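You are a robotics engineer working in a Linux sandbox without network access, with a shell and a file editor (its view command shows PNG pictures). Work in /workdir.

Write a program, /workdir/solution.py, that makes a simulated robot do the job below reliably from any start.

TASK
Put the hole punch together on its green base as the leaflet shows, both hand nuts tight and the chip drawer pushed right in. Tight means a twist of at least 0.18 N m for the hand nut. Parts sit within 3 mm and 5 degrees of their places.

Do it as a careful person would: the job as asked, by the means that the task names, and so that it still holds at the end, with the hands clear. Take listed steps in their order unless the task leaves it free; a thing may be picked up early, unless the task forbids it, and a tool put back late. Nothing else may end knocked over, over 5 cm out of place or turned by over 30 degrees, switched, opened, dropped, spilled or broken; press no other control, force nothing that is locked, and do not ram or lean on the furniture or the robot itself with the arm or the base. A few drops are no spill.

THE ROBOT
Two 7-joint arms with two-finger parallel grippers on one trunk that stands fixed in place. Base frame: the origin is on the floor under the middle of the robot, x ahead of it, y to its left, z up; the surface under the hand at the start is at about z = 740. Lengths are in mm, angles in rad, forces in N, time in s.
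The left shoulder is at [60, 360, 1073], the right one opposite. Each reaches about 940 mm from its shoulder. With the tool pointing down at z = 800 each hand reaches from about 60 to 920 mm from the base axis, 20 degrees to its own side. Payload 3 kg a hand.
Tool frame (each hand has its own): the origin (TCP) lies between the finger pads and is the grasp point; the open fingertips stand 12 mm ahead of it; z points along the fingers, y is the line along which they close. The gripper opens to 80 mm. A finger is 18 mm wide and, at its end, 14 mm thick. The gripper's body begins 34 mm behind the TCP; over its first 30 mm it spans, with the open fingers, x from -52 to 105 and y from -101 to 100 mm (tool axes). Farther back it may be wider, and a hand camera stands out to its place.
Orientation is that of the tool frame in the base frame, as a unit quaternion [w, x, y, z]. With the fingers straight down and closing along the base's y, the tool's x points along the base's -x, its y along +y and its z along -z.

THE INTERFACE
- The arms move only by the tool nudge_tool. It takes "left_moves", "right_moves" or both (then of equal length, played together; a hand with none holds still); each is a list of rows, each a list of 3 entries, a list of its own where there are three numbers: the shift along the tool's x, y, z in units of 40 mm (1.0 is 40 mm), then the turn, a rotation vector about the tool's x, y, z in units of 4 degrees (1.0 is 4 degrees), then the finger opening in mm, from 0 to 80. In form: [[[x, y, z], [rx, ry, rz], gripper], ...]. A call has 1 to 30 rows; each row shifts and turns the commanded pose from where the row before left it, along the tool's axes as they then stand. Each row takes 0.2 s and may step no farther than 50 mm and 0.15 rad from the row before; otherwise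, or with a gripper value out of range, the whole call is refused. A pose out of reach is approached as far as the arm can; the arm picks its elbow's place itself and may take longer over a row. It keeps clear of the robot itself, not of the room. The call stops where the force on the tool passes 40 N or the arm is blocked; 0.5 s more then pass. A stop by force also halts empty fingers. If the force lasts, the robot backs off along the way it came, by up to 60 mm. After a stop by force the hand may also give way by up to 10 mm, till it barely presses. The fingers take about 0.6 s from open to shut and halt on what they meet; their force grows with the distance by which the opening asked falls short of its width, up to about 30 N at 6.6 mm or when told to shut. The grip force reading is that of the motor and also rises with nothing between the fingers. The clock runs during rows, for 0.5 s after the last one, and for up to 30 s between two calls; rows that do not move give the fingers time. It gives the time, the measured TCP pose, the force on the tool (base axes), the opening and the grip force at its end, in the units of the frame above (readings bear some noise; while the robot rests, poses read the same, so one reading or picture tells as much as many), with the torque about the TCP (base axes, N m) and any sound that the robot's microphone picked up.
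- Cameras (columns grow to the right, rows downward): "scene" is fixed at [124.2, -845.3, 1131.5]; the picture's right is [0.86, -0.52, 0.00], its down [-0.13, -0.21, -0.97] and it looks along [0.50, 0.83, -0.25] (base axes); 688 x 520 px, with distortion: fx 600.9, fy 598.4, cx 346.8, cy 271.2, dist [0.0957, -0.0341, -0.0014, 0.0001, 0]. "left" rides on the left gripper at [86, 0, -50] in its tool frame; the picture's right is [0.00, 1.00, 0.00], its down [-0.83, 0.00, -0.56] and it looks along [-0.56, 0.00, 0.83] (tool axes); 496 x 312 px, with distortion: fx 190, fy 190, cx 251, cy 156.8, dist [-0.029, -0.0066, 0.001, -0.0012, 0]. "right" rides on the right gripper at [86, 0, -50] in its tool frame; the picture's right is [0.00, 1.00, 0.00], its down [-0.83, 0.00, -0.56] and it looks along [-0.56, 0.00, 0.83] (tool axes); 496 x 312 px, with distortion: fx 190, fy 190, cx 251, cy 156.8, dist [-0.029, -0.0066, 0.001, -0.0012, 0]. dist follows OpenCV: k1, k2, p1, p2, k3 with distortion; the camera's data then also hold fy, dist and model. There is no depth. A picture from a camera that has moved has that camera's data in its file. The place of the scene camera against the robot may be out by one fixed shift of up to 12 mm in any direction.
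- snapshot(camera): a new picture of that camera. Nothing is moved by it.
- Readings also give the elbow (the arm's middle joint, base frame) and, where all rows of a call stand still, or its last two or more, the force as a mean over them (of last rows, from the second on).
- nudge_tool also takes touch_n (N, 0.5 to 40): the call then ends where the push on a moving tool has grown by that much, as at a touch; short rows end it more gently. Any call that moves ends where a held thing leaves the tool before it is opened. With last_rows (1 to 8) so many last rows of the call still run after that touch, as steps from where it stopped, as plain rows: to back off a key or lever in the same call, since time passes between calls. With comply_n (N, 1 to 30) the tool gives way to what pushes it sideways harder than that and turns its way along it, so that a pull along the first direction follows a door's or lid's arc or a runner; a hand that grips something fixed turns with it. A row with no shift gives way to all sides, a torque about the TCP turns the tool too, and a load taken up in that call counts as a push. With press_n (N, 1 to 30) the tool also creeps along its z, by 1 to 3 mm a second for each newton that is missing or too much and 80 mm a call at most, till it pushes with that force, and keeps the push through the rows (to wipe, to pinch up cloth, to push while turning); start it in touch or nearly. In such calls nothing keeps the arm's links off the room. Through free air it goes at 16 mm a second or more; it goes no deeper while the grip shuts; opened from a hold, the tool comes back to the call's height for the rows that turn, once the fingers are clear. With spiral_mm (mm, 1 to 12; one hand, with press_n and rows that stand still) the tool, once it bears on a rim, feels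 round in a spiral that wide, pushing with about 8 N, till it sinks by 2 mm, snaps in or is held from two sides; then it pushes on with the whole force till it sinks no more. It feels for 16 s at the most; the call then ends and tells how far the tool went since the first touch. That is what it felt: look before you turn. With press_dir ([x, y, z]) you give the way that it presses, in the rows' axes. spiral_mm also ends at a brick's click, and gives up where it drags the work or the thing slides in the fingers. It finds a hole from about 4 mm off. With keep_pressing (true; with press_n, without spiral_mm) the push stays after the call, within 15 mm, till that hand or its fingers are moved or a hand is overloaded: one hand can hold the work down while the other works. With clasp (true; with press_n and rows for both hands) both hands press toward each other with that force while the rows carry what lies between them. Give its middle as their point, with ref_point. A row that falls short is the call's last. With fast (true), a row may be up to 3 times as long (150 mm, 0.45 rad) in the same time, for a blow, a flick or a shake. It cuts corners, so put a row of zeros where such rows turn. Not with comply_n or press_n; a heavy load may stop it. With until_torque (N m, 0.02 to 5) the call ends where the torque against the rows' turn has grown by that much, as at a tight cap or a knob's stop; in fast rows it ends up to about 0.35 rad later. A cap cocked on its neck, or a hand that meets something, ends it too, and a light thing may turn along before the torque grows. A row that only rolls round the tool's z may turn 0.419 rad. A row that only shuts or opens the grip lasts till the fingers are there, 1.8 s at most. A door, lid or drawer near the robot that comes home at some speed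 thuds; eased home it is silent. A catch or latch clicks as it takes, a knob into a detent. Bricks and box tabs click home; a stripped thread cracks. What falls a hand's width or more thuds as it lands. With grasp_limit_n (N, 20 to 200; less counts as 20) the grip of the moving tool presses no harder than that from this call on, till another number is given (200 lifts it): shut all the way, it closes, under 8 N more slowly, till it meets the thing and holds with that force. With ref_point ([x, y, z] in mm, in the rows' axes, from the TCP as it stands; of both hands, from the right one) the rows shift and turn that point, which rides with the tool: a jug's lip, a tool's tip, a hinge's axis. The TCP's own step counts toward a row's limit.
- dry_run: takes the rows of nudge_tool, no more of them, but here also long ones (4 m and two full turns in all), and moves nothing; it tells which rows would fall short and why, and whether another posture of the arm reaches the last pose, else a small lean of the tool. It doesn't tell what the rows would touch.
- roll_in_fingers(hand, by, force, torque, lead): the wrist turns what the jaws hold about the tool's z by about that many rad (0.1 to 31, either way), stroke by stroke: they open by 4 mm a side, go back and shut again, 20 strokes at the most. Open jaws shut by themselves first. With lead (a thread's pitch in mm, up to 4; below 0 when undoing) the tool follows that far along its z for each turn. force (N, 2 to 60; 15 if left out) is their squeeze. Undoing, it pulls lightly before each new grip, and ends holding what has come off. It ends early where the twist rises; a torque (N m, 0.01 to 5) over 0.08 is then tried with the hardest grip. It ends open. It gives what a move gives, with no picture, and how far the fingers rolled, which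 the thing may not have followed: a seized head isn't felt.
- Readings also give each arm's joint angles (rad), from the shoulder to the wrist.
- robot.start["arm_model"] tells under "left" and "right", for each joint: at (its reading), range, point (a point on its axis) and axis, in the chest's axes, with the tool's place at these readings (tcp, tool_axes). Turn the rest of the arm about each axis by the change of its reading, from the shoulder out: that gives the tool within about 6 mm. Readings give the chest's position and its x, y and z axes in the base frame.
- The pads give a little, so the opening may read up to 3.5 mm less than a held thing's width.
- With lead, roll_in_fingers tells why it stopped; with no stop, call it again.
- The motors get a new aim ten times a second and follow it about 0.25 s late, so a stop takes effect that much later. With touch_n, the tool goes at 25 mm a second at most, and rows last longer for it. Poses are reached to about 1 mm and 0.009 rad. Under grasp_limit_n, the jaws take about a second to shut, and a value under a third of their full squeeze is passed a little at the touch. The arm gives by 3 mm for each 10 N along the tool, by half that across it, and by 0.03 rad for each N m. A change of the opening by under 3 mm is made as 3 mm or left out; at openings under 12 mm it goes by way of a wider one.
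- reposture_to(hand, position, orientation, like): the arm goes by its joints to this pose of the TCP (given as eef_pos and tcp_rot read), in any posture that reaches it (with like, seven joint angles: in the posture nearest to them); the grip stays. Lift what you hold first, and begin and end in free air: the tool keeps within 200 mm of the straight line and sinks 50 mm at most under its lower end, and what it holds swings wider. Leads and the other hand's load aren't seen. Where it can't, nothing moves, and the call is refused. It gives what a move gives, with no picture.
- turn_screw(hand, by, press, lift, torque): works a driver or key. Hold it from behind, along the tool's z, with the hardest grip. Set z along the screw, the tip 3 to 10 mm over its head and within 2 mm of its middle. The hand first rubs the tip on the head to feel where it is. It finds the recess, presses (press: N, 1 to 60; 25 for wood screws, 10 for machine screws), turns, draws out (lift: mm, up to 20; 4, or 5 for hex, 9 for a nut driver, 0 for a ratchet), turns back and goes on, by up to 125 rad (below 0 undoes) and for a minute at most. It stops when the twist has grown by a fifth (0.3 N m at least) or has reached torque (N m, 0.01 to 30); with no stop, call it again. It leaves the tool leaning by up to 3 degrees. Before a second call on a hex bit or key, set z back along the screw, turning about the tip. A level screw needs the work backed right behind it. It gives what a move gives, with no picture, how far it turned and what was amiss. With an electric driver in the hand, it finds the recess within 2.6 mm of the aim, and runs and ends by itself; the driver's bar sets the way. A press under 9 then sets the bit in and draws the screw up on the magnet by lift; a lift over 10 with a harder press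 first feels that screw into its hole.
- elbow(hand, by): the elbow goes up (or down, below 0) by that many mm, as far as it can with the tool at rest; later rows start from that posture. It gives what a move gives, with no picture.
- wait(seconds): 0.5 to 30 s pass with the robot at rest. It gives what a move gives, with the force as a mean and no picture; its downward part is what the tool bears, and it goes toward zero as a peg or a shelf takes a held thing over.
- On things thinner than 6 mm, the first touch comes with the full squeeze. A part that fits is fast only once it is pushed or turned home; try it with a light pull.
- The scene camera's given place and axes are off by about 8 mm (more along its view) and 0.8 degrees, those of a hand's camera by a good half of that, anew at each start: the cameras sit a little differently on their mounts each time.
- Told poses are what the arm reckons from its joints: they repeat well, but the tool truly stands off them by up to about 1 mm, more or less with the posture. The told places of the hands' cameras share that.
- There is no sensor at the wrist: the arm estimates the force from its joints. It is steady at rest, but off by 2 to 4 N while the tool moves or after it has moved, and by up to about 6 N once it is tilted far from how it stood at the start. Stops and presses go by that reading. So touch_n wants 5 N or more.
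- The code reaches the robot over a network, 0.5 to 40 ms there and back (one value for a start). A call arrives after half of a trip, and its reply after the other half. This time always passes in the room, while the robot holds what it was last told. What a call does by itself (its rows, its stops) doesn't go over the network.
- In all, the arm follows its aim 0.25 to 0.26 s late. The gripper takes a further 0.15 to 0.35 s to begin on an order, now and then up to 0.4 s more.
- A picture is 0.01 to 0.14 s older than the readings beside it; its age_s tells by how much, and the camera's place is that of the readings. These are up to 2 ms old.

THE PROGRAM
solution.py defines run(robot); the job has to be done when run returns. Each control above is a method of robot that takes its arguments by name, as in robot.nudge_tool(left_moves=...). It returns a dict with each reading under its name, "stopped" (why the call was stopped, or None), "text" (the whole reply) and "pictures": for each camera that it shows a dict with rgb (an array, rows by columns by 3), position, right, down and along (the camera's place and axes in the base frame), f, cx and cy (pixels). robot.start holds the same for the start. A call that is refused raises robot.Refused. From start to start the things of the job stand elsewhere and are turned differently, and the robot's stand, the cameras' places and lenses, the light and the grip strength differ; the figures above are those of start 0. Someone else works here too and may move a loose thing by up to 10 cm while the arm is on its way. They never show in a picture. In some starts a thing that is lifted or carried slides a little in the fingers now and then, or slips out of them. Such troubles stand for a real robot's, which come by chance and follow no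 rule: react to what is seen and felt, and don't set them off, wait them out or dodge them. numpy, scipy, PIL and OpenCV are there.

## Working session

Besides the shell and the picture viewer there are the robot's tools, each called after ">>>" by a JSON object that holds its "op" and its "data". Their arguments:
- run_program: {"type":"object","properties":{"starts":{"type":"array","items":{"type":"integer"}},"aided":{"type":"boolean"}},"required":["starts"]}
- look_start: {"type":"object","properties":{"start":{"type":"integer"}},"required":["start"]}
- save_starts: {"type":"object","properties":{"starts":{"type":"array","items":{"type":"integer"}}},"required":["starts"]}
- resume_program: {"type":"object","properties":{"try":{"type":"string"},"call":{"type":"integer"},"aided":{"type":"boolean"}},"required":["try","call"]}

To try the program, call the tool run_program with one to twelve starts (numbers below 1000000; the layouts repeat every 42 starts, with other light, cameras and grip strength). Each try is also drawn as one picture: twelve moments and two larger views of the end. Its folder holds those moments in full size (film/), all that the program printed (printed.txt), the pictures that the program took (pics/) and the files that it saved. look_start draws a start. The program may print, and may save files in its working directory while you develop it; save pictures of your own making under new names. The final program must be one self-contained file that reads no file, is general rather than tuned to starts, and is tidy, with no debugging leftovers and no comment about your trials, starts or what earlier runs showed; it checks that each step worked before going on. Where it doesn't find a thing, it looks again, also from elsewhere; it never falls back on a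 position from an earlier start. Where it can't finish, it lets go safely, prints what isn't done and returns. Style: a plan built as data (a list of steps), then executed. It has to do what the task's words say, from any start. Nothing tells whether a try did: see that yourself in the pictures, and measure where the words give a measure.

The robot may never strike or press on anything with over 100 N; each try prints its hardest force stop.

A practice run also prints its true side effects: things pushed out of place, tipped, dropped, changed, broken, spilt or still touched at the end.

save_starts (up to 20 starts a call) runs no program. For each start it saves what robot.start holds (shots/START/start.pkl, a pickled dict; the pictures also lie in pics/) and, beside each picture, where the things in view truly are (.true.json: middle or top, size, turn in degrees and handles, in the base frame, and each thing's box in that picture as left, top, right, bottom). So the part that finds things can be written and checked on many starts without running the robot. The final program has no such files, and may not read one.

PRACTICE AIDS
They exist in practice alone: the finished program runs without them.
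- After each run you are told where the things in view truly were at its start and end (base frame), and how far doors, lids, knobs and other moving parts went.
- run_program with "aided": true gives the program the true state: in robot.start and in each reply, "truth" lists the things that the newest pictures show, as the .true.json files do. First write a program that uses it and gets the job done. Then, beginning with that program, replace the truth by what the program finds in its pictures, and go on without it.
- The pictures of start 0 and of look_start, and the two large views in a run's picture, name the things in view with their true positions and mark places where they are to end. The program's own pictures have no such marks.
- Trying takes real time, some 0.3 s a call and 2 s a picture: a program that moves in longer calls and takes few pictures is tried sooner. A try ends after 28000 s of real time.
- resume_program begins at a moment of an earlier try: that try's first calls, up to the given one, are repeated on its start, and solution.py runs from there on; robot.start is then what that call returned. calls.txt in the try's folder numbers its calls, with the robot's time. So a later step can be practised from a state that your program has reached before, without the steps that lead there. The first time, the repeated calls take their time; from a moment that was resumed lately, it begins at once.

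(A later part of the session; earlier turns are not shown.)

>>> {"op": "run_program", "data": {"starts": [128,132,135,136,137,138,139,140,141,142], "aided": true}}

```text
start 128: the program ran to its end; ended at 1204 s after 543 calls; force stops 0; side effects: none; picture: runs/034_start128/film.png
truly, at the start (base frame, mm): die plate middle [706.0, 189.0, 751.0], turned -10.0 degrees; guide block middle [589.0, 284.0, 779.0], turned -157.0 degrees; brass spacer middle [606.0, -239.0, 758.0], turned -93.0 degrees; brass spacer middle [649.0, -242.0, 758.0], turned -93.0 degrees; return spring middle [532.0, -179.0, 753.0], turned 1.0 degrees; punch pin middle [596.0, 72.0, 745.0], turned -139.0 degrees; return spring middle [669.0, -340.0, 753.0], turned 53.0 degrees; punch pin middle [775.0, -57.0, 745.0], turned 29.0 degrees; return spring middle [736.0, 72.0, 753.0], turned -97.0 degrees; punch pin middle [797.0, 50.0, 745.0], turned 155.0 degrees; return spring middle [624.0, -297.0, 753.0], turned -103.0 degrees; punch pin middle [553.0, 144.0, 745.0], turned 107.0 degrees; press bar middle [507.0, -83.0, 759.0], turned 99.0 degrees; chip drawer middle [753.0, -449.0, 748.0], turned 162.0 degrees; hand nut middle [698.0, -272.0, 754.0], turned 138.0 degrees; hand nut middle [804.0, -226.0, 748.0], turned -58.0 degrees
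truly, at the end (base frame, mm): die plate middle [680.0, 1.0, 771.0], turned -90.0 degrees; guide block middle [681.0, -1.0, 814.0], turned -90.0 degrees; return spring middle [670.0, 47.0, 806.0], turned 80.0 degrees; punch pin middle [671.0, 48.0, 803.0], turned 75.0 degrees; return spring middle [670.0, 16.0, 806.0], turned 155.0 degrees; punch pin middle [670.0, 16.0, 803.0], turned 121.0 degrees; return spring middle [670.0, -16.0, 806.0], turned -157.0 degrees; punch pin middle [670.0, -16.0, 803.0], turned 16.0 degrees; return spring middle [671.0, -48.0, 806.0], turned -50.0 degrees; punch pin middle [670.0, -48.0, 803.0], turned 165.0 degrees; press bar middle [677.0, -1.0, 847.0], turned -90.0 degrees; chip drawer middle [658.0, 0.0, 750.0], turned -90.0 degrees; hand nut middle [692.0, 78.0, 805.0], turned 8.0 degrees; hand nut middle [692.0, -78.0, 805.0], turned -89.0 degrees; brass letter middle [585.0, 455.0, 760.0], turned -88.0 degrees; brass letter middle [585.0, 395.0, 760.0], turned -90.0 degrees

start 132: the program ran to its end; ended at 2328 s after 775 calls; force stops 0; side effects: none; picture: runs/034_start132/film.png
truly, at the start (base frame, mm): die plate middle [560.0, 213.0, 751.0], turned -9.0 degrees; guide block middle [581.0, 338.0, 780.0], turned -21.0 degrees; brass spacer middle [507.0, -209.0, 758.0], turned -89.0 degrees; brass spacer middle [551.0, -208.0, 758.0], turned -89.0 degrees; return spring middle [688.0, -307.0, 753.0], turned -143.0 degrees; punch pin middle [454.0, -12.0, 745.0], turned -38.0 degrees; return spring middle [393.0, -216.0, 753.0], turned 122.0 degrees; punch pin middle [643.0, -47.0, 745.0], turned 177.0 degrees; return spring middle [521.0, -272.0, 753.0], turned 122.0 degrees;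 punch pin middle [704.0, -71.0, 745.0], turned 17.0 degrees; return spring middle [700.0, 200.0, 753.0], turned 24.0 degrees; punch pin middle [512.0, -160.0, 753.0], turned -172.0 degrees; press bar middle [682.0, 60.0, 759.0], turned -90.0 degrees; chip drawer middle [474.0, -350.0, 748.0], turned -179.0 degrees; hand nut middle [595.0, -207.0, 756.0], turned -89.0 degrees; hand nut middle [693.0, -174.0, 748.0], turned 146.0 degrees
truly, at the end (base frame, mm): die plate middle [580.0, 50.0, 771.0], turned -90.0 degrees; guide block middle [580.0, 49.0, 814.0], turned -90.0 degrees; brass spacer middle [592.0, -28.0, 776.0], turned -74.0 degrees; return spring middle [582.0, 44.0, 802.0], turned 77.0 degrees; punch pin middle [570.0, 66.0, 804.0], turned -166.0 degrees; return spring middle [571.0, 98.0, 806.0], turned -61.0 degrees; punch pin middle [430.0, -99.0, 745.0], turned 2.0 degrees; return spring middle [430.0, 24.0, 746.0], turned 60.0 degrees; punch pin middle [587.0, 38.0, 810.0], turned 162.0 degrees; return spring middle [570.0, 65.0, 806.0], turned 8.0 degrees; punch pin middle [355.0, -26.0, 745.0], turned -152.0 degrees; press bar middle [682.0, 60.0, 759.0], turned -90.0 degrees; chip drawer middle [474.0, -350.0, 748.0], turned -179.0 degrees; hand nut middle [592.0, 128.0, 805.0], turned -135.0 degrees; hand nut middle [592.0, -28.0, 805.0], turned 16.0 degrees; brass letter middle [485.0, 505.0, 760.0], turned -88.0 degrees
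Not done, because a spring would not go in: put a pin through each spring; slip the press bar over the posts; start the chip drawer in its slot; push the chip drawer right in

start 135: the program ran to its end; ended at 1252 s after 549 calls; force stops 0; side effects: none; picture: runs/034_start135/film.png
truly, at the start (base frame, mm): die plate middle [571.0, 242.0, 751.0], turned 8.0 degrees; guide block middle [725.0, 344.0, 775.0], turned -25.0 degrees; brass spacer middle [598.0, -187.0, 758.0], turned -94.0 degrees; brass spacer middle [642.0, -190.0, 758.0], turned -94.0 degrees; return spring middle [627.0, 5.0, 753.0], turned -158.0 degrees; punch pin middle [680.0, 170.0, 745.0], turned -114.0 degrees; return spring middle [533.0, -155.0, 753.0], turned -71.0 degrees; punch pin middle [438.0, -154.0, 745.0], turned 134.0 degrees; return spring middle [499.0, -238.0, 753.0], turned 83.0 degrees; punch pin middle [843.0, -305.0, 745.0], turned 81.0 degrees; return spring middle [869.0, -169.0, 753.0], turned -10.0 degrees; punch pin middle [780.0, 202.0, 745.0], turned -63.0 degrees; press bar middle [755.0, 47.0, 759.0], turned -88.0 degrees; chip drawer middle [662.0, -351.0, 748.0], turned 14.0 degrees; hand nut middle [588.0, -253.0, 748.0], turned -158.0 degrees; hand nut middle [800.0, -121.0, 748.0], turned -125.0 degrees
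truly, at the end (base frame, mm): die plate middle [680.0, 50.0, 771.0], turned -90.0 degrees; guide block middle [680.0, 49.0, 814.0], turned -90.0 degrees; brass spacer middle [692.0, 128.0, 776.0], turned -137.0 degrees; return spring middle [670.0, 33.0, 806.0], turned -26.0 degrees; punch pin middle [670.0, 2.0, 803.0], turned 166.0 degrees; return spring middle [670.0, 66.0, 806.0], turned -59.0 degrees; punch pin middle [670.0, 66.0, 803.0], turned 120.0 degrees; return spring middle [670.0, 97.0, 806.0], turned 10.0 degrees; punch pin middle [670.0, 98.0, 803.0], turned -16.0 degrees; return spring middle [670.0, 2.0, 806.0], turned 53.0 degrees; punch pin middle [670.0, 33.0, 803.0], turned -15.0 degrees; press bar middle [676.0, 50.0, 847.0], turned -90.0 degrees; chip drawer middle [658.0, 50.0, 750.0], turned -90.0 degrees; hand nut middle [692.0, -28.0, 805.0], turned -139.0 degrees; hand nut middle [692.0, 128.0, 805.0], turned -98.0 degrees; brass letter middle [585.0, 445.0, 760.0], turned -90.0 degrees

start 136: the program ran to its end; ended at 1350 s after 592 calls; force stops 0; side effects: none; picture: runs/034_start136/film.png
truly, at the start (base frame, mm): die plate middle [625.0, 211.0, 751.0], turned 3.0 degrees; guide block middle [687.0, 335.0, 780.0], turned -29.0 degrees; brass spacer middle [415.0, -232.0, 758.0], turned -92.0 degrees; brass spacer middle [459.0, -233.0, 758.0], turned -92.0 degrees; return spring middle [705.0, -178.0, 753.0], turned 71.0 degrees; punch pin middle [586.0, -69.0, 745.0], turned 67.0 degrees; return spring middle [459.0, -19.0, 753.0], turned 31.0 degrees; punch pin middle [608.0, -327.0, 745.0], turned 151.0 degrees; return spring middle [718.0, -210.0, 753.0], turned -91.0 degrees; punch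 pin middle [375.0, -100.0, 745.0], turned -53.0 degrees; return spring middle [670.0, -209.0, 753.0], turned 128.0 degrees; punch pin middle [461.0, 61.0, 745.0], turned 8.0 degrees; press bar middle [659.0, 27.0, 759.0], turned -96.0 degrees; chip drawer middle [476.0, -333.0, 748.0], turned -4.0 degrees; hand nut middle [503.0, -235.0, 756.0], turned -92.0 degrees; hand nut middle [613.0, -145.0, 748.0], turned -173.0 degrees
truly, at the end (base frame, mm): die plate middle [580.0, 50.0, 771.0], turned -90.0 degrees; guide block middle [580.0, 49.0, 814.0], turned -90.0 degrees; brass spacer middle [591.0, -28.0, 776.0], turned -83.0 degrees; return spring middle [570.0, 2.0, 806.0], turned 131.0 degrees; punch pin middle [570.0, 33.0, 803.0], turned -4.0 degrees; return spring middle [570.0, 66.0, 806.0], turned 36.0 degrees; punch pin middle [570.0, 66.0, 803.0], turned -176.0 degrees; return spring middle [570.0, 33.0, 806.0], turned 113.0 degrees; punch pin middle [570.0, 97.0, 803.0], turned 47.0 degrees; return spring middle [570.0, 97.0, 806.0], turned 23.0 degrees; punch pin middle [571.0, 1.0, 803.0], turned -165.0 degrees; press bar middle [577.0, 49.0, 847.0], turned -90.0 degrees; chip drawer middle [558.0, 49.0, 750.0], turned -90.0 degrees; hand nut middle [592.0, 128.0, 805.0], turned -160.0 degrees; hand nut middle [592.0, -28.0, 805.0], turned -146.0 degrees; brass letter middle [485.0, 505.0, 760.0], turned -88.0 degrees

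start 137: the program ran to its end; ended at 1128 s after 512 calls; force stops 0; side effects: none; picture: runs/034_start137/film.png
truly, at the start (base frame, mm): die plate middle [624.0, 197.0, 751.0], turned 10.0 degrees; guide block middle [720.0, 312.0, 780.0], turned 21.0 degrees; brass spacer middle [564.0, -211.0, 758.0], turned -90.0 degrees; brass spacer middle [608.0, -211.0, 758.0], turned -90.0 degrees; return spring middle [761.0, -229.0, 753.0], turned -64.0 degrees; punch pin middle [671.0, -278.0, 745.0], turned 159.0 degrees; return spring middle [403.0, -193.0, 753.0], turned 96.0 degrees; punch pin middle [748.0, 74.0, 745.0], turned 52.0 degrees; return spring middle [749.0, -157.0, 753.0], turned 48.0 degrees; punch pin middle [731.0, -13.0, 745.0], turned -41.0 degrees; return spring middle [430.0, -95.0, 753.0], turned -101.0 degrees; punch pin middle [758.0, -89.0, 745.0], turned -132.0 degrees; press bar middle [482.0, 54.0, 759.0], turned -43.0 degrees; chip drawer middle [787.0, -349.0, 748.0], turned 37.0 degrees; hand nut middle [652.0, -211.0, 756.0], turned -90.0 degrees; hand nut middle [807.0, -234.0, 748.0], turned -6.0 degrees
truly, at the end (base frame, mm): die plate middle [630.0, 50.0, 771.0], turned -90.0 degrees; guide block middle [630.0, 50.0, 814.0], turned -90.0 degrees; return spring middle [621.0, 66.0, 806.0], turned 14.0 degrees; punch pin middle [620.0, 3.0, 803.0], turned -165.0 degrees; return spring middle [620.0, 3.0, 806.0], turned -38.0 degrees; punch pin middle [621.0, 34.0, 803.0], turned -13.0 degrees; return spring middle [621.0, 34.0, 806.0], turned 50.0 degrees; punch pin middle [621.0, 98.0, 803.0], turned 105.0 degrees; return spring middle [621.0, 98.0, 806.0], turned 65.0 degrees; punch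 pin middle [621.0, 66.0, 803.0], turned 148.0 degrees; press bar middle [627.0, 50.0, 847.0], turned -90.0 degrees; chip drawer middle [608.0, 51.0, 750.0], turned -90.0 degrees; hand nut middle [642.0, 128.0, 805.0], turned -129.0 degrees; hand nut middle [642.0, -28.0, 805.0], turned -94.0 degrees; brass letter middle [535.0, 505.0, 760.0], turned -88.0 degrees; brass letter middle [535.0, 445.0, 760.0], turned -90.0 degrees

start 138: the program ran to its end; ended at 1213 s after 541 calls; force stops 0; side effects: none; picture: runs/034_start138/film.png
truly, at the start (base frame, mm): die plate middle [734.0, 186.0, 751.0], turned 6.0 degrees; guide block middle [792.0, 278.0, 782.0], turned 167.0 degrees; brass spacer middle [591.0, -268.0, 758.0], turned -86.0 degrees; brass spacer middle [635.0, -265.0, 758.0], turned -86.0 degrees; return spring middle [781.0, -192.0, 753.0], turned 88.0 degrees; punch pin middle [620.0, 90.0, 745.0], turned -31.0 degrees; return spring middle [521.0, -139.0, 753.0], turned 29.0 degrees; punch pin middle [671.0, 131.0, 745.0], turned 66.0 degrees; return spring middle [831.0, -138.0, 753.0], turned 93.0 degrees; punch pin middle [588.0, 0.0, 745.0], turned -16.0 degrees; return spring middle [735.0, 29.0, 753.0], turned -15.0 degrees; punch pin middle [558.0, -66.0, 745.0], turned -6.0 degrees; press bar middle [814.0, 12.0, 759.0], turned -87.0 degrees; chip drawer middle [646.0, -401.0, 748.0], turned 76.0 degrees; hand nut middle [719.0, -261.0, 756.0], turned 41.0 degrees; hand nut middle [874.0, -297.0, 748.0], turned 101.0 degrees
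truly, at the end (base frame, mm): die plate middle [680.0, 0.0, 771.0], turned -90.0 degrees; guide block middle [680.0, -1.0, 814.0], turned -90.0 degrees; brass spacer middle [692.0, 78.0, 776.0], turned -131.0 degrees; return spring middle [670.0, 16.0, 806.0], turned 84.0 degrees; punch pin middle [670.0, -17.0, 803.0], turned 61.0 degrees; return spring middle [671.0, -49.0, 806.0], turned 62.0 degrees; punch pin middle [671.0, 47.0, 803.0], turned 165.0 degrees; return spring middle [671.0, 48.0, 806.0], turned 20.0 degrees; punch pin middle [671.0, -48.0, 803.0], turned 107.0 degrees; return spring middle [670.0, -17.0, 806.0], turned -21.0 degrees; punch pin middle [670.0, 16.0, 803.0], turned 151.0 degrees; press bar middle [677.0, 0.0, 847.0], turned -90.0 degrees; chip drawer middle [658.0, 0.0, 750.0], turned -90.0 degrees; hand nut middle [692.0, -78.0, 805.0], turned 57.0 degrees; hand nut middle [692.0, 78.0, 805.0], turned -159.0 degrees; brass letter middle [585.0, 455.0, 760.0], turned -88.0 degrees

start 139: the program ran to its end; ended at 1095 s after 491 calls; force stops 0; side effects: none; picture: runs/034_start139/film.png
truly, at the start (base frame, mm): die plate middle [618.0, 186.0, 751.0], turned -6.0 degrees; guide block middle [626.0, 262.0, 783.0], turned -6.0 degrees; brass spacer middle [564.0, -261.0, 758.0], turned -90.0 degrees; brass spacer middle [608.0, -261.0, 758.0], turned -90.0 degrees; return spring middle [499.0, 15.0, 753.0], turned -91.0 degrees; punch pin middle [762.0, -253.0, 745.0], turned -55.0 degrees; return spring middle [389.0, -91.0, 753.0], turned -96.0 degrees; punch pin middle [535.0, -31.0, 745.0], turned -29.0 degrees; return spring middle [622.0, -114.0, 753.0], turned -13.0 degrees; punch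 pin middle [379.0, -186.0, 745.0], turned 129.0 degrees; return spring middle [627.0, -209.0, 761.0], turned 127.0 degrees; punch pin middle [525.0, 55.0, 745.0], turned -95.0 degrees; press bar middle [713.0, 6.0, 759.0], turned -106.0 degrees; chip drawer middle [632.0, -430.0, 748.0], turned -148.0 degrees; hand nut middle [652.0, -261.0, 756.0], turned -90.0 degrees; hand nut middle [804.0, -315.0, 748.0], turned -4.0 degrees
truly, at the end (base frame, mm): die plate middle [630.0, 0.0, 771.0], turned -90.0 degrees; guide block middle [630.0, 0.0, 814.0], turned -90.0 degrees; return spring middle [620.0, -16.0, 806.0], turned 11.0 degrees; punch pin middle [620.0, -16.0, 803.0], turned -1.0 degrees; return spring middle [620.0, -47.0, 806.0], turned -69.0 degrees; punch pin middle [620.0, 48.0, 803.0], turned 16.0 degrees; return spring middle [620.0, 48.0, 806.0], turned 8.0 degrees; punch pin middle [620.0, 17.0, 803.0], turned 150.0 degrees; return spring middle [620.0, 16.0, 806.0], turned 54.0 degrees; punch pin middle [620.0, -48.0, 803.0], turned -166.0 degrees; press bar middle [627.0, 0.0, 847.0], turned -90.0 degrees; chip drawer middle [608.0, -1.0, 750.0], turned -90.0 degrees; hand nut middle [642.0, 78.0, 805.0], turned -76.0 degrees; hand nut middle [642.0, -78.0, 805.0], turned 104.0 degrees; brass letter middle [535.0, 455.0, 760.0], turned -88.0 degrees; brass letter middle [535.0, 395.0, 760.0], turned -90.0 degrees

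start 140: the program ran to its end; ended at 2491 s after 801 calls; force stops 0; side effects: none; picture: runs/034_start140/film.png
truly, at the start (base frame, mm): die plate middle [489.0, 156.0, 751.0], turned 9.0 degrees; guide block middle [410.0, -30.0, 775.0], turned -109.0 degrees; brass spacer middle [488.0, -289.0, 758.0], turned -93.0 degrees; brass spacer middle [532.0, -292.0, 758.0], turned -93.0 degrees; return spring middle [528.0, -107.0, 753.0], turned 84.0 degrees; punch pin middle [357.0, -221.0, 745.0], turned 161.0 degrees; return spring middle [674.0, -190.0, 753.0], turned -111.0 degrees; punch pin middle [420.0, -227.0, 745.0], turned -96.0 degrees; return spring middle [634.0, 49.0, 753.0], turned -38.0 degrees; punch pin middle [692.0, 96.0, 745.0], turned -172.0 degrees; return spring middle [834.0, -322.0, 753.0], turned -21.0 degrees; punch pin middle [615.0, -266.0, 753.0], turned 43.0 degrees; press bar middle [708.0, -82.0, 759.0], turned -95.0 degrees; chip drawer middle [543.0, -440.0, 748.0], turned 58.0 degrees; hand nut middle [576.0, -294.0, 756.0], turned -93.0 degrees; hand nut middle [778.0, -286.0, 748.0], turned 4.0 degrees
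truly, at the end (base frame, mm): die plate middle [580.0, 0.0, 771.0], turned -90.0 degrees; guide block middle [580.0, -1.0, 814.0], turned -90.0 degrees; return spring middle [571.0, 16.0, 806.0], turned -68.0 degrees; punch pin middle [357.0, -221.0, 745.0], turned 161.0 degrees; return spring middle [454.0, 24.0, 746.0], turned 120.0 degrees; punch pin middle [420.0, -227.0, 745.0], turned -96.0 degrees; return spring middle [571.0, -17.0, 806.0], turned 20.0 degrees; punch pin middle [329.0, 24.0, 745.0], turned -125.0 degrees; return spring middle [570.0, 48.0, 806.0], turned 54.0 degrees; punch pin middle [611.0, -266.0, 753.0], turned 44.0 degrees; press bar middle [708.0, -82.0, 759.0], turned -95.0 degrees; chip drawer middle [543.0, -440.0, 748.0], turned 58.0 degrees; hand nut middle [592.0, -78.0, 805.0], turned -97.0 degrees; hand nut middle [592.0, 78.0, 805.0], turned 30.0 degrees; brass letter middle [485.0, 455.0, 760.0], turned -88.0 degrees; brass letter middle [485.0, 395.0, 760.0], turned -90.0 degrees
Not done, because a spring would not go in: stand a spring in each counterbore; put a pin through each spring; slip the press bar over the posts; start the chip drawer in its slot; push the chip drawer right in

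start 141: the program ran to its end; ended at 1196 s after 557 calls; force stops 0; side effects: none; picture: runs/034_start141/film.png
truly, at the start (base frame, mm): die plate middle [706.0, 284.0, 751.0], turned 8.0 degrees; guide block middle [605.0, 402.0, 779.0], turned -2.0 degrees; brass spacer middle [624.0, -151.0, 758.0], turned -94.0 degrees; brass spacer middle [667.0, -154.0, 758.0], turned -94.0 degrees; return spring middle [650.0, 217.0, 753.0], turned 108.0 degrees; punch pin middle [542.0, -19.0, 745.0], turned 177.0 degrees; return spring middle [528.0, 36.0, 753.0], turned -128.0 degrees; punch pin middle [833.0, 162.0, 745.0], turned 174.0 degrees; return spring middle [600.0, 97.0, 753.0], turned 135.0 degrees; punch pin middle [425.0, -222.0, 745.0], turned -140.0 degrees; return spring middle [828.0, -30.0, 753.0], turned 174.0 degrees; punch pin middle [552.0, -140.0, 745.0], turned -114.0 degrees; press bar middle [765.0, 150.0, 759.0], turned -91.0 degrees; chip drawer middle [508.0, -333.0, 748.0], turned -12.0 degrees; hand nut middle [821.0, -244.0, 748.0], turned -3.0 degrees; hand nut middle [758.0, -161.0, 756.0], turned -94.0 degrees
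truly, at the end (base frame, mm): die plate middle [680.0, 100.0, 771.0], turned -90.0 degrees; guide block middle [680.0, 100.0, 814.0], turned -90.0 degrees; brass spacer middle [692.0, 178.0, 776.0], turned 57.0 degrees; return spring middle [671.0, 147.0, 806.0], turned -105.0 degrees; punch pin middle [670.0, 148.0, 803.0], turned -13.0 degrees; return spring middle [670.0, 117.0, 806.0], turned 143.0 degrees; punch pin middle [670.0, 84.0, 803.0], turned 20.0 degrees; return spring middle [671.0, 84.0, 806.0], turned -81.0 degrees; punch pin middle [671.0, 116.0, 803.0], turned 120.0 degrees; return spring middle [671.0, 51.0, 806.0], turned -82.0 degrees; punch pin middle [671.0, 52.0, 803.0], turned 150.0 degrees; press bar middle [677.0, 100.0, 847.0], turned -90.0 degrees; chip drawer middle [658.0, 100.0, 750.0], turned -90.0 degrees; hand nut middle [692.0, 178.0, 805.0], turned 3.0 degrees; hand nut middle [692.0, 22.0, 805.0], turned -114.0 degrees; brass letter middle [585.0, 495.0, 760.0], turned -90.0 degrees

start 142: the program ran to its end; ended at 2431 s after 952 calls; force stops 0; side effects: none; picture: runs/034_start142/film.png
truly, at the start (base frame, mm): die plate middle [502.0, 246.0, 751.0], turned 27.0 degrees; guide block middle [488.0, 335.0, 783.0], turned 35.0 degrees; brass spacer middle [514.0, -161.0, 758.0], turned -90.0 degrees; brass spacer middle [558.0, -161.0, 758.0], turned -90.0 degrees; return spring middle [720.0, -129.0, 753.0], turned 74.0 degrees; punch pin middle [781.0, -163.0, 745.0], turned -53.0 degrees; return spring middle [490.0, 53.0, 753.0], turned 16.0 degrees; punch pin middle [513.0, -33.0, 749.0], turned -150.0 degrees; return spring middle [443.0, 149.0, 753.0], turned -142.0 degrees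; punch pin middle [626.0, -244.0, 745.0], turned -85.0 degrees; return spring middle [566.0, -108.0, 761.0], turned -98.0 degrees; punch pin middle [660.0, 253.0, 745.0], turned -85.0 degrees; press bar middle [682.0, 42.0, 759.0], turned -105.0 degrees; chip drawer middle [638.0, -372.0, 748.0], turned 11.0 degrees; hand nut middle [467.0, -241.0, 748.0], turned 42.0 degrees; hand nut middle [601.0, -98.0, 756.0], turned -179.0 degrees
truly, at the end (base frame, mm): die plate middle [581.0, 100.0, 771.0], turned -90.0 degrees; guide block middle [580.0, 100.0, 814.0], turned -90.0 degrees; return spring middle [570.0, 52.0, 806.0], turned 121.0 degrees; punch pin middle [570.0, 52.0, 803.0], turned 178.0 degrees; return spring middle [571.0, 116.0, 806.0], turned 38.0 degrees; punch pin middle [570.0, 148.0, 803.0], turned 13.0 degrees; return spring middle [570.0, 148.0, 806.0], turned -173.0 degrees; punch pin middle [570.0, 84.0, 803.0], turned -17.0 degrees; return spring middle [570.0, 84.0, 806.0], turned -53.0 degrees; punch pin middle [571.0, 116.0, 803.0], turned 119.0 degrees; press bar middle [577.0, 100.0, 847.0], turned -90.0 degrees; chip drawer middle [558.0, 100.0, 750.0], turned -90.0 degrees; hand nut middle [592.0, 22.0, 805.0], turned -7.0 degrees; hand nut middle [592.0, 178.0, 805.0], turned 104.0 degrees; brass letter middle [485.0, 495.0, 760.0], turned -90.0 degrees; brass letter middle [485.0, 555.0, 760.0], turned -88.0 degrees
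```

```bash
cd /workdir && grep -nE "STEP|MOVE|insert|get rid|LOST|travel|feel|UNF" runs/034_start140/notes.txt | sed 's/array//g; s/  */ /g' | cut -d: -f2- | cut -c1-140 | awk '$1>270' | head -90
```

```text
305 STEP stand a spring in each counterbore
305 MOVE spring fit right [ 674.1 -189.6 752.8] -> [569.8 15.9 793. ] w 12 24.0 24.0 cost 0 0 0
312 LOST spring [ 658. -158.9 886.4] 0.0 stopped in row 6 (right hand): the held thing left the tool; the commanded pose 
312 travel False stopped in row 6 (right hand): the held thing left the tool; the commanded pose is now the measured one [ 658. -158.9 886.4
319 MOVE spring fit right [480.2 -75.3 752.9] -> [569.8 15.9 793. ] w 12 24.0 24.0 cost 0 0 0
330 insert 7.7 of 8.0 [ 0. -0.1 -7.7] [0.8 2.3 2.1] 
334 travel True [ 381.2 -479.4 1083.2] [ 380. -480. 1080.]
340 MOVE spring fit right [355.3 75. 752.9] -> [569.7 -16.1 793. ] w 12 24.0 24.0 cost 0 0 0
355 insert 7.8 of 8.0 [ 0. -0.3 -7.8] [-0.6 1.7 0.2] 
363 MOVE spring fit right [ 833.4 -321.6 752.9] -> [569.8 47.9 793. ] w 12 24.0 24.0 cost 3 0 1
365 travel True [ 831.6 -320.1 812.6] [ 833.4 -321.6 814.9]
376 insert 7.5 of 8.0 [ 0.3 0.4 -7.5] [-0.4 1.4 5.4] 
386 MOVE spring lift right [ 658.5 -202.1 746. ] -> [442.7 -75. 746. ] w 24 36.0 36.0 cost 7 3 0
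404 MOVE spring lift right [429.4 -80.1 746. ] -> [443.5 43.5 746. ] w 12 24.0 24.0 cost 0 0 0
415 MOVE spring fit left [454.7 50.4 746. ] -> [569.7 -48.1 819. ] w 12 24.0 14.8 cost 2 0 7
427 travel None [ 431.9 55.8 1000.2] [558.4 -48.1 821.7]
427 get rid
437 MOVE spring fit left [454.7 25.1 746. ] -> [569.7 -48.1 819. ] w 12 24.0 14.8 cost 2 0 11
445 travel None [ 431.6 56.6 1000.3] [559.6 -48.1 821.9]
445 get rid
455 MOVE spring fit left [454.7 25.7 746. ] -> [569.7 -48.1 819. ] w 12 24.0 14.8 cost 2 0 15
463 travel None [ 431.9 56.4 1000.4] [558.6 -48.1 822. ]
463 get rid
473 MOVE spring fit left [454.3 24.9 746. ] -> [569.7 -48.1 819. ] w 12 24.0 14.8 cost 2 0 19
481 travel None [ 431.5 56.3 1000.2] [559. -48.1 821.4]
481 get rid
491 MOVE spring fit left [455.2 25.6 746.1] -> [569.7 -48.1 819. ] w 12 24.0 14.8 cost 2 0 23
499 travel None [ 431.7 55.9 1000.3] [559. -48.1 822. ]
499 get rid
509 MOVE spring fit left [455.2 24.8 746. ] -> [569.7 -48.1 819. ] w 12 24.0 14.8 cost 2 0 27
517 travel None [ 431.8 56. 1000.5] [559.4 -48.1 821.6]
517 get rid
519 LOST spring [444. 29.4 838.9] 0.0 stopped in row 19 (left hand): the held thing left the tool; the commanded pose 
519 travel False stopped in row 19 (left hand): the held thing left the tool; the commanded pose is now the measured one [444. 29.4 838.9] [
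527 MOVE spring fit left [463. -31.2 746. ] -> [569.7 -48.1 819. ] w 12 24.0 14.8 cost 2 1 31
535 travel None [ 431.6 56.5 1000.5] [559.3 -48.1 821.9]
535 get rid
537 LOST spring [446.1 25.5 811.9] 0.0 stopped in row 22 (left hand): the held thing left the tool; the commanded pose 
537 travel False stopped in row 22 (left hand): the held thing left the tool; the commanded pose is now the measured one [446.1 25.5 811.9] 
545 MOVE spring lift left [474.3 -8.6 746. ] -> [442.8 50. 746. ] w 26 38.0 38.0 cost 1 0 0
556 MOVE spring fit left [430.2 50.1 746.1] -> [569.7 -48.1 793. ] w 12 24.0 14.8 cost 1 1 35
564 travel None [ 432. 56. 1000.1] [559.1 -48.1 822.4]
564 get rid
574 MOVE spring lift right [430.4 25.2 746. ] -> [329.7 -74.9 739.9] w 12 24.0 24.0 cost 6 3 0
577 travel None [ 390.1 -11.3 1000.5] [418.3 18.2 800.2]
584 MOVE spring fit left [430.1 25.2 746. ] -> [569.7 -48.1 819. ] w 12 24.0 14.8 cost 2 0 39
592 travel None [ 431.9 56.5 1000.4] [558.8 -48.1 821.8]
592 get rid
602 MOVE spring fit left [455.5 25.4 746.1] -> [569.7 -48.1 819. ] w 12 24.0 14.8 cost 2 0 43
610 travel None [ 432.2 56.2 1000.4] [559.2 -48.1 822.3]
610 get rid
620 MOVE spring fit left [454.7 24.6 746. ] -> [569.7 -48.1 819. ] w 12 24.0 14.8 cost 2 0 47
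628 travel None [ 431.7 55.7 1000.7] [559. -48.1 822.6]
628 get rid
630 LOST spring [443.1 29.4 839.7] 0.0 stopped in row 19 (left hand): the held thing left the tool; the commanded pose 
630 travel False stopped in row 19 (left hand): the held thing left the tool; the commanded pose is now the measured one [443.1 29.4 839.7] 
638 MOVE spring fit left [436.7 -26. 746. ] -> [569.7 -48.1 819. ] w 12 24.0 14.8 cost 2 1 51
646 travel None [ 431.5 56.5 1000.9] [558.5 -48.1 822.2]
646 get rid
656 MOVE spring fit left [454.5 25.5 746.1] -> [569.7 -48.1 819. ] w 12 24.0 14.8 cost 2 0 55
664 travel None [ 432.3 56.6 1000.4] [559.5 -48.1 822.3]
664 get rid
674 MOVE spring fit left [454.7 25.1 746. ] -> [569.7 -48.1 819. ] w 12 24.0 14.8 cost 2 0 59
682 travel None [ 431.8 56.5 1000.4] [558.7 -48.1 821.8]
682 get rid
692 MOVE spring fit left [454.1 26. 746. ] -> [569.7 -48.1 819. ] w 12 24.0 14.8 cost 2 0 63
700 travel None [ 432.3 56.9 1000.3] [559.5 -48.1 821.8]
700 get rid
710 MOVE spring fit left [454.4 25. 746.1] -> [569.7 -48.1 819. ] w 12 24.0 14.8 cost 2 0 67
718 travel None [ 431.9 56.6 1000.3] [559.6 -48.1 822.4]
718 get rid
728 MOVE spring fit left [455.1 25.3 746. ] -> [569.7 -48.1 819. ] w 12 24.0 14.8 cost 2 0 71
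736 travel None [ 431.7 56. 1000.5] [558.8 -48.1 821.7]
736 get rid
746 MOVE spring fit left [454.5 25.6 746.1] -> [569.7 -48.1 819. ] w 12 24.0 14.8 cost 2 0 75
754 travel None [ 431.6 56.5 1000.9] [558.7 -48.1 822. ]
754 get rid
764 MOVE spring fit left [455.2 25.2 746. ] -> [569.7 -48.1 819. ] w 12 24.0 14.8 cost 2 0 79
772 travel None [ 432.4 56.3 1000.7] [558.9 -48.1 822.4]
772 get rid
782 MOVE spring fit left [455.1 25.7 746.1] -> [569.7 -48.1 819. ] w 12 24.0 14.8 cost 2 0 83
790 travel None [ 432.5 56.3 1000.5] [558.9 -48.1 822.4]
790 get rid
800 UNFINISHED a spring would not go in
```

```bash
cd /workdir && export OMP_NUM_THREADS=1 OPENBLAS_NUM_THREADS=1 && awk '$1>=415 && $1<=440' runs/034_start140/notes.txt | sed 's/array//g; s/  */ /g' | cut -c1-170; cat rec.py; echo; grep -nE "STEP|MOVE|insert|get rid|LOST|travel|feel|UNF" runs/034_start132/notes.txt | sed 's/array//g; s/  */ /g' | cut -d: -f2- | cut -c1-140 | awk '$1>270' | head -70
```

```text
415 refit spring 0.66 [454.7 50.4 746. ] [ 0. -0.2 0.1] tilt 90
415 TRUE [454.0, 50.0, 746.0] est [454.7 50.4 746. ] yaw 120.0 tilt 90
415 MOVE spring fit left [454.7 50.4 746. ] -> [569.7 -48.1 819. ] w 12 24.0 14.8 cost 2 0 7
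417 reposture left [ 0. -0.7 -0.3 2.7 -0.2 1.2 -0.2] [ 1.1 0.6 -0.3 2.3 -1.4 0.7 -0.4]
421 refit spring 0.32 [454.8 50.5 746. ] [0.2 0.1 0. ] tilt 90
423 at grip [ 0.4 -0.1 0.6] 
424 width 10.6 [ 4.3 4.4 -1. ]
425 reposture left [ 1.1 0.5 -0.2 2.3 -1.4 0.8 -0.5] [ 1.4 0.8 -0.8 2. -0.9 0. 1.8]
427 travel None [ 431.9 55.8 1000.2] [558.4 -48.1 821.7]
427 get rid
433 refit spring 0.39 [454.7 25.1 746. ] [-0.5 0.1 -0.1] tilt 90
433 TRUE [455.0, 25.0, 746.0] est [454.7 25.1 746. ] yaw 119.0 tilt 90
437 sits spring 0.55 [570.2 15.8 806.3] [ 0.4 -0.2 0.3] tilt 0
437 sits spring 0.35 [570.1 -16.9 807.2] [ 0.4 -0.8 1.2] tilt 0
437 sits spring 0.50 [569.7 47.7 806.7] [-0.1 -0.3 0.7] tilt 1
437 MOVE spring fit left [454.7 25.1 746. ] -> [569.7 -48.1 819. ] w 12 24.0 14.8 cost 2 0 11
439 refit spring 0.33 [454.3 25. 746. ] [-0.3 -0.1 0. ] tilt 90


import pickle as _pk, time as _tm, traceback as _tb
np.set_printoptions(precision=1,suppress=True,linewidth=200,legacy='1.25')
_NF=[]; _R=[]
def note(*a):
    if not _NF: _NF.append(open('notes.txt','w'))
    print('%d'%(len(_R[0].log)-1) if _R else '',*a,file=_NF[0],flush=True)
_NAMES={'spacer':'brass spacer','spring':'return spring','pin':'punch pin'}
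def truth(hand,kind,pose,goal):
    if not _R: return
    T=[t for n,k,r in _R[0].log[-2:] for t in r.get('truth',[]) if t['name']==_NAMES.get(kind.name,kind.name)]
    m=apply(pose,kind.middle)
    if T:
        t=min(T[::-1],key=lambda t:np.linalg.norm(t['centre']-m)); note('  TRUE',t['centre'],'est',m,'yaw',t['yaw'],'tilt',t['tilt'])
class _Rec:
    def __init__(s,r): s.r=r; s.start=r.start; s.Refused=r.Refused; s.log=[('start',{},s._pack(r.start))]; s.t=_tm.time()
    def _pack(s,r):
        r=dict(r)
        if 'pictures' in r: r['pictures']={c:{**p,'rgb':cv2.imencode('.png',p['rgb'])[1]} for c,p in r['pictures'].items()}
        return r
    def __getattr__(s,n):
        def f(**k):
            t=_tm.time()
            try: r=getattr(s.r,n)(**k)
            except s.Refused as e: note('REFUSED',n,str(e)[:200]); s.log.append((n,k,{'refused':str(e)})); raise
            s.log.append((n,k,{**s._pack(r),'real':_tm.time()-t}))
            x=[l for l in r['text'].split('\n') if 'sound' in l or 'hear' in l]
            if x: note('SOUND',*x)
            return r
        return f
_J=[]
_init=Job.__init__
def _jinit(s,*a): _init(s,*a); _J.append(s)
Job.__init__=_jinit
_run=run
def run(robot):
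    r=_Rec(robot); _R.append(r)
    try: _run(r)
    except Exception: note(_tb.format_exc()); print('CRASH')
    finally:
        _pk.dump(r.log,open('log.pkl','wb'))
        if _J: _pk.dump({h.side:(h.offset,h.mount,h.table_tint) for h in _J[0].hands},open('cal.pkl','wb'))
        note('END real %.0f s, in calls %.0f s'%(_tm.time()-r.t,sum(l[2].get('real',0) for l in r.log)))
_KINDS={k.name:k for k in STOCK}; _KINDS['base']=BASE
def dump_state(job,number):
    st=dict(number=number,cal={h.side:(h.offset,h.mount,h.table_tint,h.opening) for h in job.hands},
      things=[(t.kind.name,t.pose,t in job.seated,None if t.kind.name in _KINDS else [(s.pose,s.half,s.round,s.colour) for s in t.kind.solids]) for t in job.things])
    _pk.dump(st,open('state_%d.pkl'%(len(_R[0].log)-1),'wb'))
def load_state(job):
    if '_STATE' not in globals(): return 0
    import base64; st=_pk.loads(base64.b64decode(_STATE))
    for h in job.hands:
        h.offset,h.mount,h.table_tint,h.opening=st['cal'][h.side]; h.read(h.robot.start)
    for n,p,seated,so in st['things']:
        t=Thing(_KINDS.get(n) or Kind(n,[Solid(*s) for s in so],pitch=30),p); job.things.append(t)
        if seated: job.seated.append(t)
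        if n=='base': job.base=t
    return st['number']
_hinit=Hand.__init__
def _h2(s,robot,side):
    if side not in robot.start['pictures']: robot.start['pictures'][side]=robot.r.snapshot(camera=side)['pictures'][side]
    _hinit(s,robot,side)
Hand.__init__=_h2

316 STEP stand a spring in each counterbore
316 MOVE spring fit right [ 688.3 -307.5 752.8] -> [570.3 33.8 793. ] w 12 24.0 24.0 cost 0 0 0
327 insert 4.6 of 8.0 [ 1.9 -0.2 -4.6] [-0.6 -1.4 8.5] 
328 feel 5.4 [ 1.5 1.5 -5.4] [ 2.5 -0.8 1.4] it sank and bears again, or is held from two sides; the com
333 insert 6.2 of 8.0 [ 0.5 0. -6.2] [ 2.5 -1.6 5.5] 
334 feel 6.7 [ 0.5 1.1 -6.7] [ 2.7 -0.2 1.2] it sank and bears again, or is held from two sides; the com
355 MOVE spring fit left [700. 199.8 752.8] -> [570.3 65.8 793. ] w 12 24.0 24.0 cost 0 0 0
367 insert 8.2 of 8.0 [-0.2 0.2 -8.2] [ 0.3 -0.1 2.6] 
374 MOVE spring fit right [ 520.4 -271.9 752.8] -> [570.3 1.8 793. ] w 12 24.0 24.0 cost 3 0 1
386 insert 4.5 of 8.0 [ 0.5 0.1 -4.5] [-0.2 -2.1 8.9] 
387 feel 10.0 [ 0.6 -2.7 -10. ] [-0.1 0.1 1.8] it sank and bears again, or is held from two sides; the com
395 MOVE spring fit left [ 393.4 -215.3 752.7] -> [570.4 97.8 793. ] w 12 24.0 24.0 cost 3 1 1
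409 insert 8.1 of 8.0 [ 0.2 0.7 -8.1] [ 1.9 -0.8 2.1] 
418 STEP put a pin through each spring
418 MOVE pin fit right [455.2 -25.2 745.4] -> [570.3 65.8 779. ] w 14 26.0 26.0 cost 1 0 1
433 insert 37.3 of 38.0 [ -0.4 0.4 -37.3] [-1.5 0. 1.3] 
441 MOVE pin fit left [405.2 49.3 745.3] -> [570.3 33.8 779. ] w 14 26.0 26.0 cost 1 1 1
454 insert 24.7 of 38.0 [ -0.1 -0.3 -24.7] [-1.3 -0.4 1.4] the force on the tool changed by as much as was asked; the 
455 LOST pin [569. 46.1 831.4] 0.0 stopped in row 1 (left hand): the held thing left the tool; the commanded pose i
455 feel 37.0 [ 1. 2.8 -37. ] [-2.1 -0.7 2.5] the held thing left the tool; the commanded pose is now the 
474 MOVE spring lift right [571. -9.4 802.5] -> [461.8 -11.4 746. ] w 26 38.0 38.0 cost 4 1 0
478 MOVE spring lift right [573.8 -10. 802.6] -> [469.1 -18.7 746. ] w 26 38.0 38.0 cost 4 1 0
488 MOVE spring lift left [570.8 -10.3 802.9] -> [443.4 99.8 746. ] w 28 40.0 40.0 cost 4 1 0
502 MOVE spring lift right [432.4 98.6 746. ] -> [480.3 -0.2 739.9] w 12 24.0 24.0 cost 6 4 1
507 MOVE spring fit left [431.3 98.3 746. ] -> [441.6 18.3 746. ] w 12 24.0 24.0 cost 0 0 0
521 MOVE spring fit left [429.3 24.5 746.1] -> [441.6 18.3 746. ] w 12 24.0 24.0 cost 0 0 0
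532 MOVE spring fit left [430.5 25.3 746. ] -> [441.6 18.3 746. ] w 12 24.0 24.0 cost 0 0 0
543 MOVE spring fit left [430.4 24.8 746. ] -> [441.6 18.3 746. ] w 12 24.0 24.0 cost 0 0 0
554 MOVE spring fit left [430.5 24.4 746. ] -> [441.6 18.3 746. ] w 12 24.0 24.0 cost 0 0 0
565 MOVE spring fit left [430.5 25. 746. ] -> [441.6 18.3 746. ] w 12 24.0 24.0 cost 0 0 0
576 MOVE spring fit left [430.8 24.6 746. ] -> [441.6 18.3 746. ] w 12 24.0 24.0 cost 0 0 0
587 MOVE spring fit left [430.3 25.4 746. ] -> [441.6 18.3 746. ] w 12 24.0 24.0 cost 0 0 0
598 MOVE spring fit left [430.4 25.1 746. ] -> [441.6 18.3 746. ] w 12 24.0 24.0 cost 0 0 0
609 MOVE spring fit left [430.1 24.5 746. ] -> [441.6 18.3 746. ] w 12 24.0 24.0 cost 0 0 0
620 MOVE spring fit left [430.1 25.4 746.1] -> [441.6 18.3 746. ] w 12 24.0 24.0 cost 0 0 0
631 MOVE spring fit left [430.6 23.9 746.1] -> [441.6 18.3 746. ] w 12 24.0 24.0 cost 0 0 0
642 MOVE spring fit left [430.1 24.2 746. ] -> [441.6 18.3 746. ] w 12 24.0 24.0 cost 0 0 0
653 MOVE spring fit left [429.9 24.3 746. ] -> [441.6 18.3 746. ] w 12 24.0 24.0 cost 0 0 0
664 MOVE spring fit left [430.9 24.9 746. ] -> [441.6 18.3 746. ] w 12 24.0 24.0 cost 0 0 0
675 MOVE spring fit left [430.4 25. 746. ] -> [441.6 18.3 746. ] w 12 24.0 24.0 cost 0 0 0
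686 MOVE spring fit left [429.4 24.7 746. ] -> [441.6 18.3 746. ] w 12 24.0 24.0 cost 0 0 0
697 MOVE spring fit left [430.1 24.9 746. ] -> [441.6 18.3 746. ] w 12 24.0 24.0 cost 0 0 0
708 MOVE spring fit left [431.7 24.4 746. ] -> [441.6 18.3 746. ] w 12 24.0 24.0 cost 0 0 0
719 MOVE spring fit left [430. 25.9 746. ] -> [441.6 18.3 746. ] w 12 24.0 24.0 cost 0 0 0
730 MOVE spring fit left [431.5 23.8 746. ] -> [441.6 18.3 746. ] w 12 24.0 24.0 cost 0 0 0
741 MOVE spring fit left [430.5 25.5 746.1] -> [441.6 18.3 746. ] w 12 24.0 24.0 cost 0 0 0
752 MOVE spring fit left [429.6 25. 746. ] -> [441.6 18.3 746. ] w 12 24.0 24.0 cost 0 0 0
763 MOVE spring fit left [430.4 24.9 746. ] -> [441.6 18.3 746. ] w 12 24.0 24.0 cost 0 0 0
774 UNFINISHED a spring would not go in
```

```bash
cd /workdir && grep -nE "STEP|MOVE|insert|get rid|LOST|travel|feel|UNF|look_" runs/034_start142/notes.txt | sed 's/array//g; s/  */ /g' | cut -d: -f2- | cut -c1-130 | head -130; grep -c "travel None" runs/03[34]_*/notes.txt
```

```text
0 STEP find the base and the parts
34 STEP lay the die plate over the studs
34 MOVE die plate fit left [501.9 245.5 750.9] -> [355.3 -0.5 740. ] w 44 56.0 56.0 cost 6 1 0
46 MOVE die plate fit left [355.5 -0.9 743.1] -> [580.3 99.4 768. ] w 44 56.0 56.0 cost 2 0 0
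61 insert 46.3 of 46.0 [ 0.5 0. -46.3] [-1.6 -1.2 -4.7] 
64 STEP drop a spacer on each stud
64 MOVE spacer fit right [ 557.4 -161.4 758.7] -> [592.3 21.4 774. ] w 20 32.0 32.0 cost 0 1 0
65 travel True [ 379.8 478.3 1082.6] [ 380. 480. 1080.]
76 insert 36.3 of 35.8 [ 0.2 -0.2 -36.3] [ 1.8 -1.1 1.7] 
79 MOVE spacer fit left [ 513.7 -161.1 758.6] -> [592.3 177.4 774. ] w 20 32.0 32.0 cost 0 2 0
94 insert 35.2 of 35.8 [ 0. 0.2 -35.2] [-0.5 0.3 0. ] 
97 STEP move parts away that the punch would shut in
97 MOVE pin fit left [660.3 252.1 745.2] -> [451.5 12.2 742.7] w 14 26.0 26.0 cost 0 0 0
108 STEP set the guide block on the spacers
108 MOVE guide block fit left [488. 334.8 783. ] -> [580.3 99.4 779. ] w 44 56.0 56.0 cost 0 1 0
122 insert 34.7 of 35.0 [ -0.1 0.2 -34.7] [ 0.4 0.1 -2. ] 
125 STEP start a hand nut on each stud
125 MOVE hand nut fit right [ 467.1 -240.7 748. ] -> [592.3 21.4 804. ] w 30 42.0 42.0 cost 0 1 0
137 insert 5.5 of 10.0 [ 0.3 0. -5.5] [ 3.3 -0.1 1.6] the force on the tool changed by as much as was asked; the 
138 feel 10.5 [ -0.7 -1.1 -10.5] [ 3.9 -0.2 3.4] it sank and bears again, or is held from two sides; the com
141 MOVE spring lift left [ 566.3 -108.3 761. ] -> [430.3 -50.5 739.9] w 12 24.0 24.0 cost 1 1 0
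153 MOVE hand nut fit right [600.4 -98.2 756. ] -> [592.3 177.4 804. ] w 30 42.0 42.0 cost 0 0 1
155 travel True [602.9 -98.2 810. ] [600.4 -98.2 808. ]
166 insert 10.3 of 10.0 [ -0.2 0. -10.3] [3.1 1.1 4.7] 
169 STEP turn both hand nuts tight
170 travel True [ 379.9 -480.8 1076.9] [ 380. -480. 1080.]
297 STEP stand a spring in each counterbore
297 MOVE spring fit left [431.2 -50.9 752.9] -> [570.3 83.4 793. ] w 12 24.0 24.0 cost 0 0 0
308 insert 7.6 of 8.0 [-0.6 0.4 -7.6] [-1.4 0.8 0.8] 
315 MOVE spring fit left [490.8 52.4 752.9] -> [570.3 115.4 793. ] w 12 24.0 24.0 cost 0 0 0
326 insert 7.7 of 8.0 [-0.1 0. -7.7] [-0.3 -1.2 0. ] 
333 MOVE spring fit left [443.4 148.7 752.8] -> [570.3 147.4 793. ] w 12 24.0 24.0 cost 3 0 1
346 insert 8.0 of 8.0 [ 0.1 0. -8. ] [-0.6 -0.2 0.4] 
353 MOVE spring fit right [ 719.6 -130.2 752.9] -> [570.3 51.4 793. ] w 12 24.0 24.0 cost 3 0 1
366 insert 8.1 of 8.0 [-0.3 -0.3 -8.1] [ 1.9 -0.6 4.2] 
374 STEP put a pin through each spring
374 MOVE pin fit right [427.3 20.5 745.3] -> [570.3 115.4 779. ] w 14 26.0 26.0 cost 1 1 1
376 travel True [413.6 29.9 798.9] [409.8 29.7 798.9]
384 insert 38.0 of 38.0 [ -0.5 0.7 -38. ] [2.2 2.4 4.4] 
396 MOVE pin fit left [ 625.7 -244.8 745.4] -> [570.3 83.4 779. ] w 14 26.0 26.0 cost 1 2 1
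408 insert 37.7 of 38.0 [ 0.2 -0.2 -37.7] [ 0.9 0. -1.1] 
415 look_for pin
451 MOVE pin lift left [511.6 -32.7 745.4] -> [442.5 -4.3 742.7] w 9 21.0 21.0 cost 3 0 0
456 look_around [511.6 -32.7 745.4]
463 MOVE pin lift right [513.9 -32.5 745.3] -> [476.5 37.2 742.7] w 9 21.0 21.0 cost 3 0 0
468 look_around [513.9 -32.5 745.3]
472 MOVE pin lift left [513.9 -32.5 745.3] -> [454.8 24.5 742.7] w 9 21.0 21.0 cost 5 0 0
486 MOVE pin fit left [433.4 25.9 745.3] -> [570.3 147.4 779. ] w 14 26.0 26.0 cost 1 1 1
497 insert 37.9 of 38.0 [ 0.3 0.2 -37.9] [ 0.8 0.2 -1.2] 
504 look_around [555.9 34.1 821.2]
510 look_around [563.7 71.7 817.9]
516 look_for pin
517 travel True [ 380.9 481.3 1076.5] [ 380. 480. 1080.]
518 travel True [441.4 78. 877.5] [442.8 77. 874.7]
552 look_for pin
554 travel True [349.7 146.3 874.8] [352.8 147. 874.7]
584 MOVE pin lift left [581.4 625.2 745.3] -> [479.8 -0.6 742.7] w 9 21.0 21.0 cost 4 1 0
591 look_around [581.4 625.2 745.3]
597 MOVE pin lift left [579.4 623.4 749.8] -> [442.5 -21.8 742.7] w 9 21.0 21.0 cost 4 1 0
604 look_around [579.4 623.4 749.8]
610 look_for pin
648 look_for pin
680 look_for pin
716 MOVE pin lift left [532.2 625.3 745.3] -> [479.8 -0.6 742.7] w 9 21.0 21.0 cost 4 1 0
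723 look_around [532.2 625.3 745.3]
729 MOVE pin lift left [531.9 624.4 745.3] -> [467.6 3.2 742.7] w 9 21.0 21.0 cost 4 0 0
736 look_around [531.9 624.4 745.3]
742 look_for pin
780 look_for pin
812 look_for pin
848 MOVE pin lift right [ 780.2 -163.8 745.2] -> [476.5 37.2 742.7] w 14 26.0 26.0 cost 0 0 0
850 travel True [ 766.7 -178.9 796. ] [ 764.8 -176.1 795.8]
860 look_around [455.1 49.9 746.2]
861 travel True [ 377.3 -480.4 1077.8] [ 380. -480. 1080.]
865 MOVE pin fit right [457.4 49.2 745.4] -> [570.3 51.4 779. ] w 14 26.0 26.0 cost 1 1 1
880 insert 31.7 of 38.0 [ 0.1 0.1 -31.7] [2.9 1.8 3.6] : the force on the tool changed by as much as was asked; the
881 feel 45.4 [ -1.4 1.8 -45.4] [2.5 0.1 4. ] it sank and bears again, or is held from two sides; the com
891 STEP slip the press bar over the posts
891 MOVE press bar fit left [681.8 41.3 758.9] -> [570.3 99.4 828. ] w 35 47.0 47.0 cost 0 0 0
905 insert 24.2 of 25.0 [ 0.3 -0.2 -24.2] [0.9 0.7 0.5] 
908 STEP start the chip drawer in its slot
908 MOVE chip drawer fit right [ 637.8 -371.8 748. ] -> [528.3 99.4 742.1] w 24 36.0 36.0 cost 0 0 0
910 travel True [ 381.6 479.5 1082.5] [ 380. 480. 1080.]
917 travel True [451.1 100. 754.6] [448. 99.5 756.5]
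922 insert 9.6 of 44.0 [ 9.6 -0.1 -0.4] [-1.4 -2.1 1.6] the force on the tool changed by as much as was asked; the 
923 get rid
929 MOVE chip drawer fit left [404.1 49.6 747.9] -> [528.3 99.4 742.1] w 24 36.0 36.0 cost 0 0 1
941 insert 44.0 of 44.0 [44. -0.5 0.4] [ 0.1 0.8 -0.8] 
944 STEP push the chip drawer right in
runs/033_start0/notes.txt:0
runs/033_start1/notes.txt:0
runs/033_start27/notes.txt:0
runs/033_start29/notes.txt:0
runs/033_start3/notes.txt:0
runs/033_start4/notes.txt:0
runs/033_start41/notes.txt:0
runs/033_start5/notes.txt:0
runs/033_start7/notes.txt:0
runs/033_start8/notes.txt:0
runs/034_start128/notes.txt:0
runs/034_start132/notes.txt:0
runs/034_start135/notes.txt:0
runs/034_start136/notes.txt:0
runs/034_start137/notes.txt:0
runs/034_start138/notes.txt:0
runs/034_start139/notes.txt:0
runs/034_start140/notes.txt:21
runs/034_start141/notes.txt:0
runs/034_start142/notes.txt:0
```

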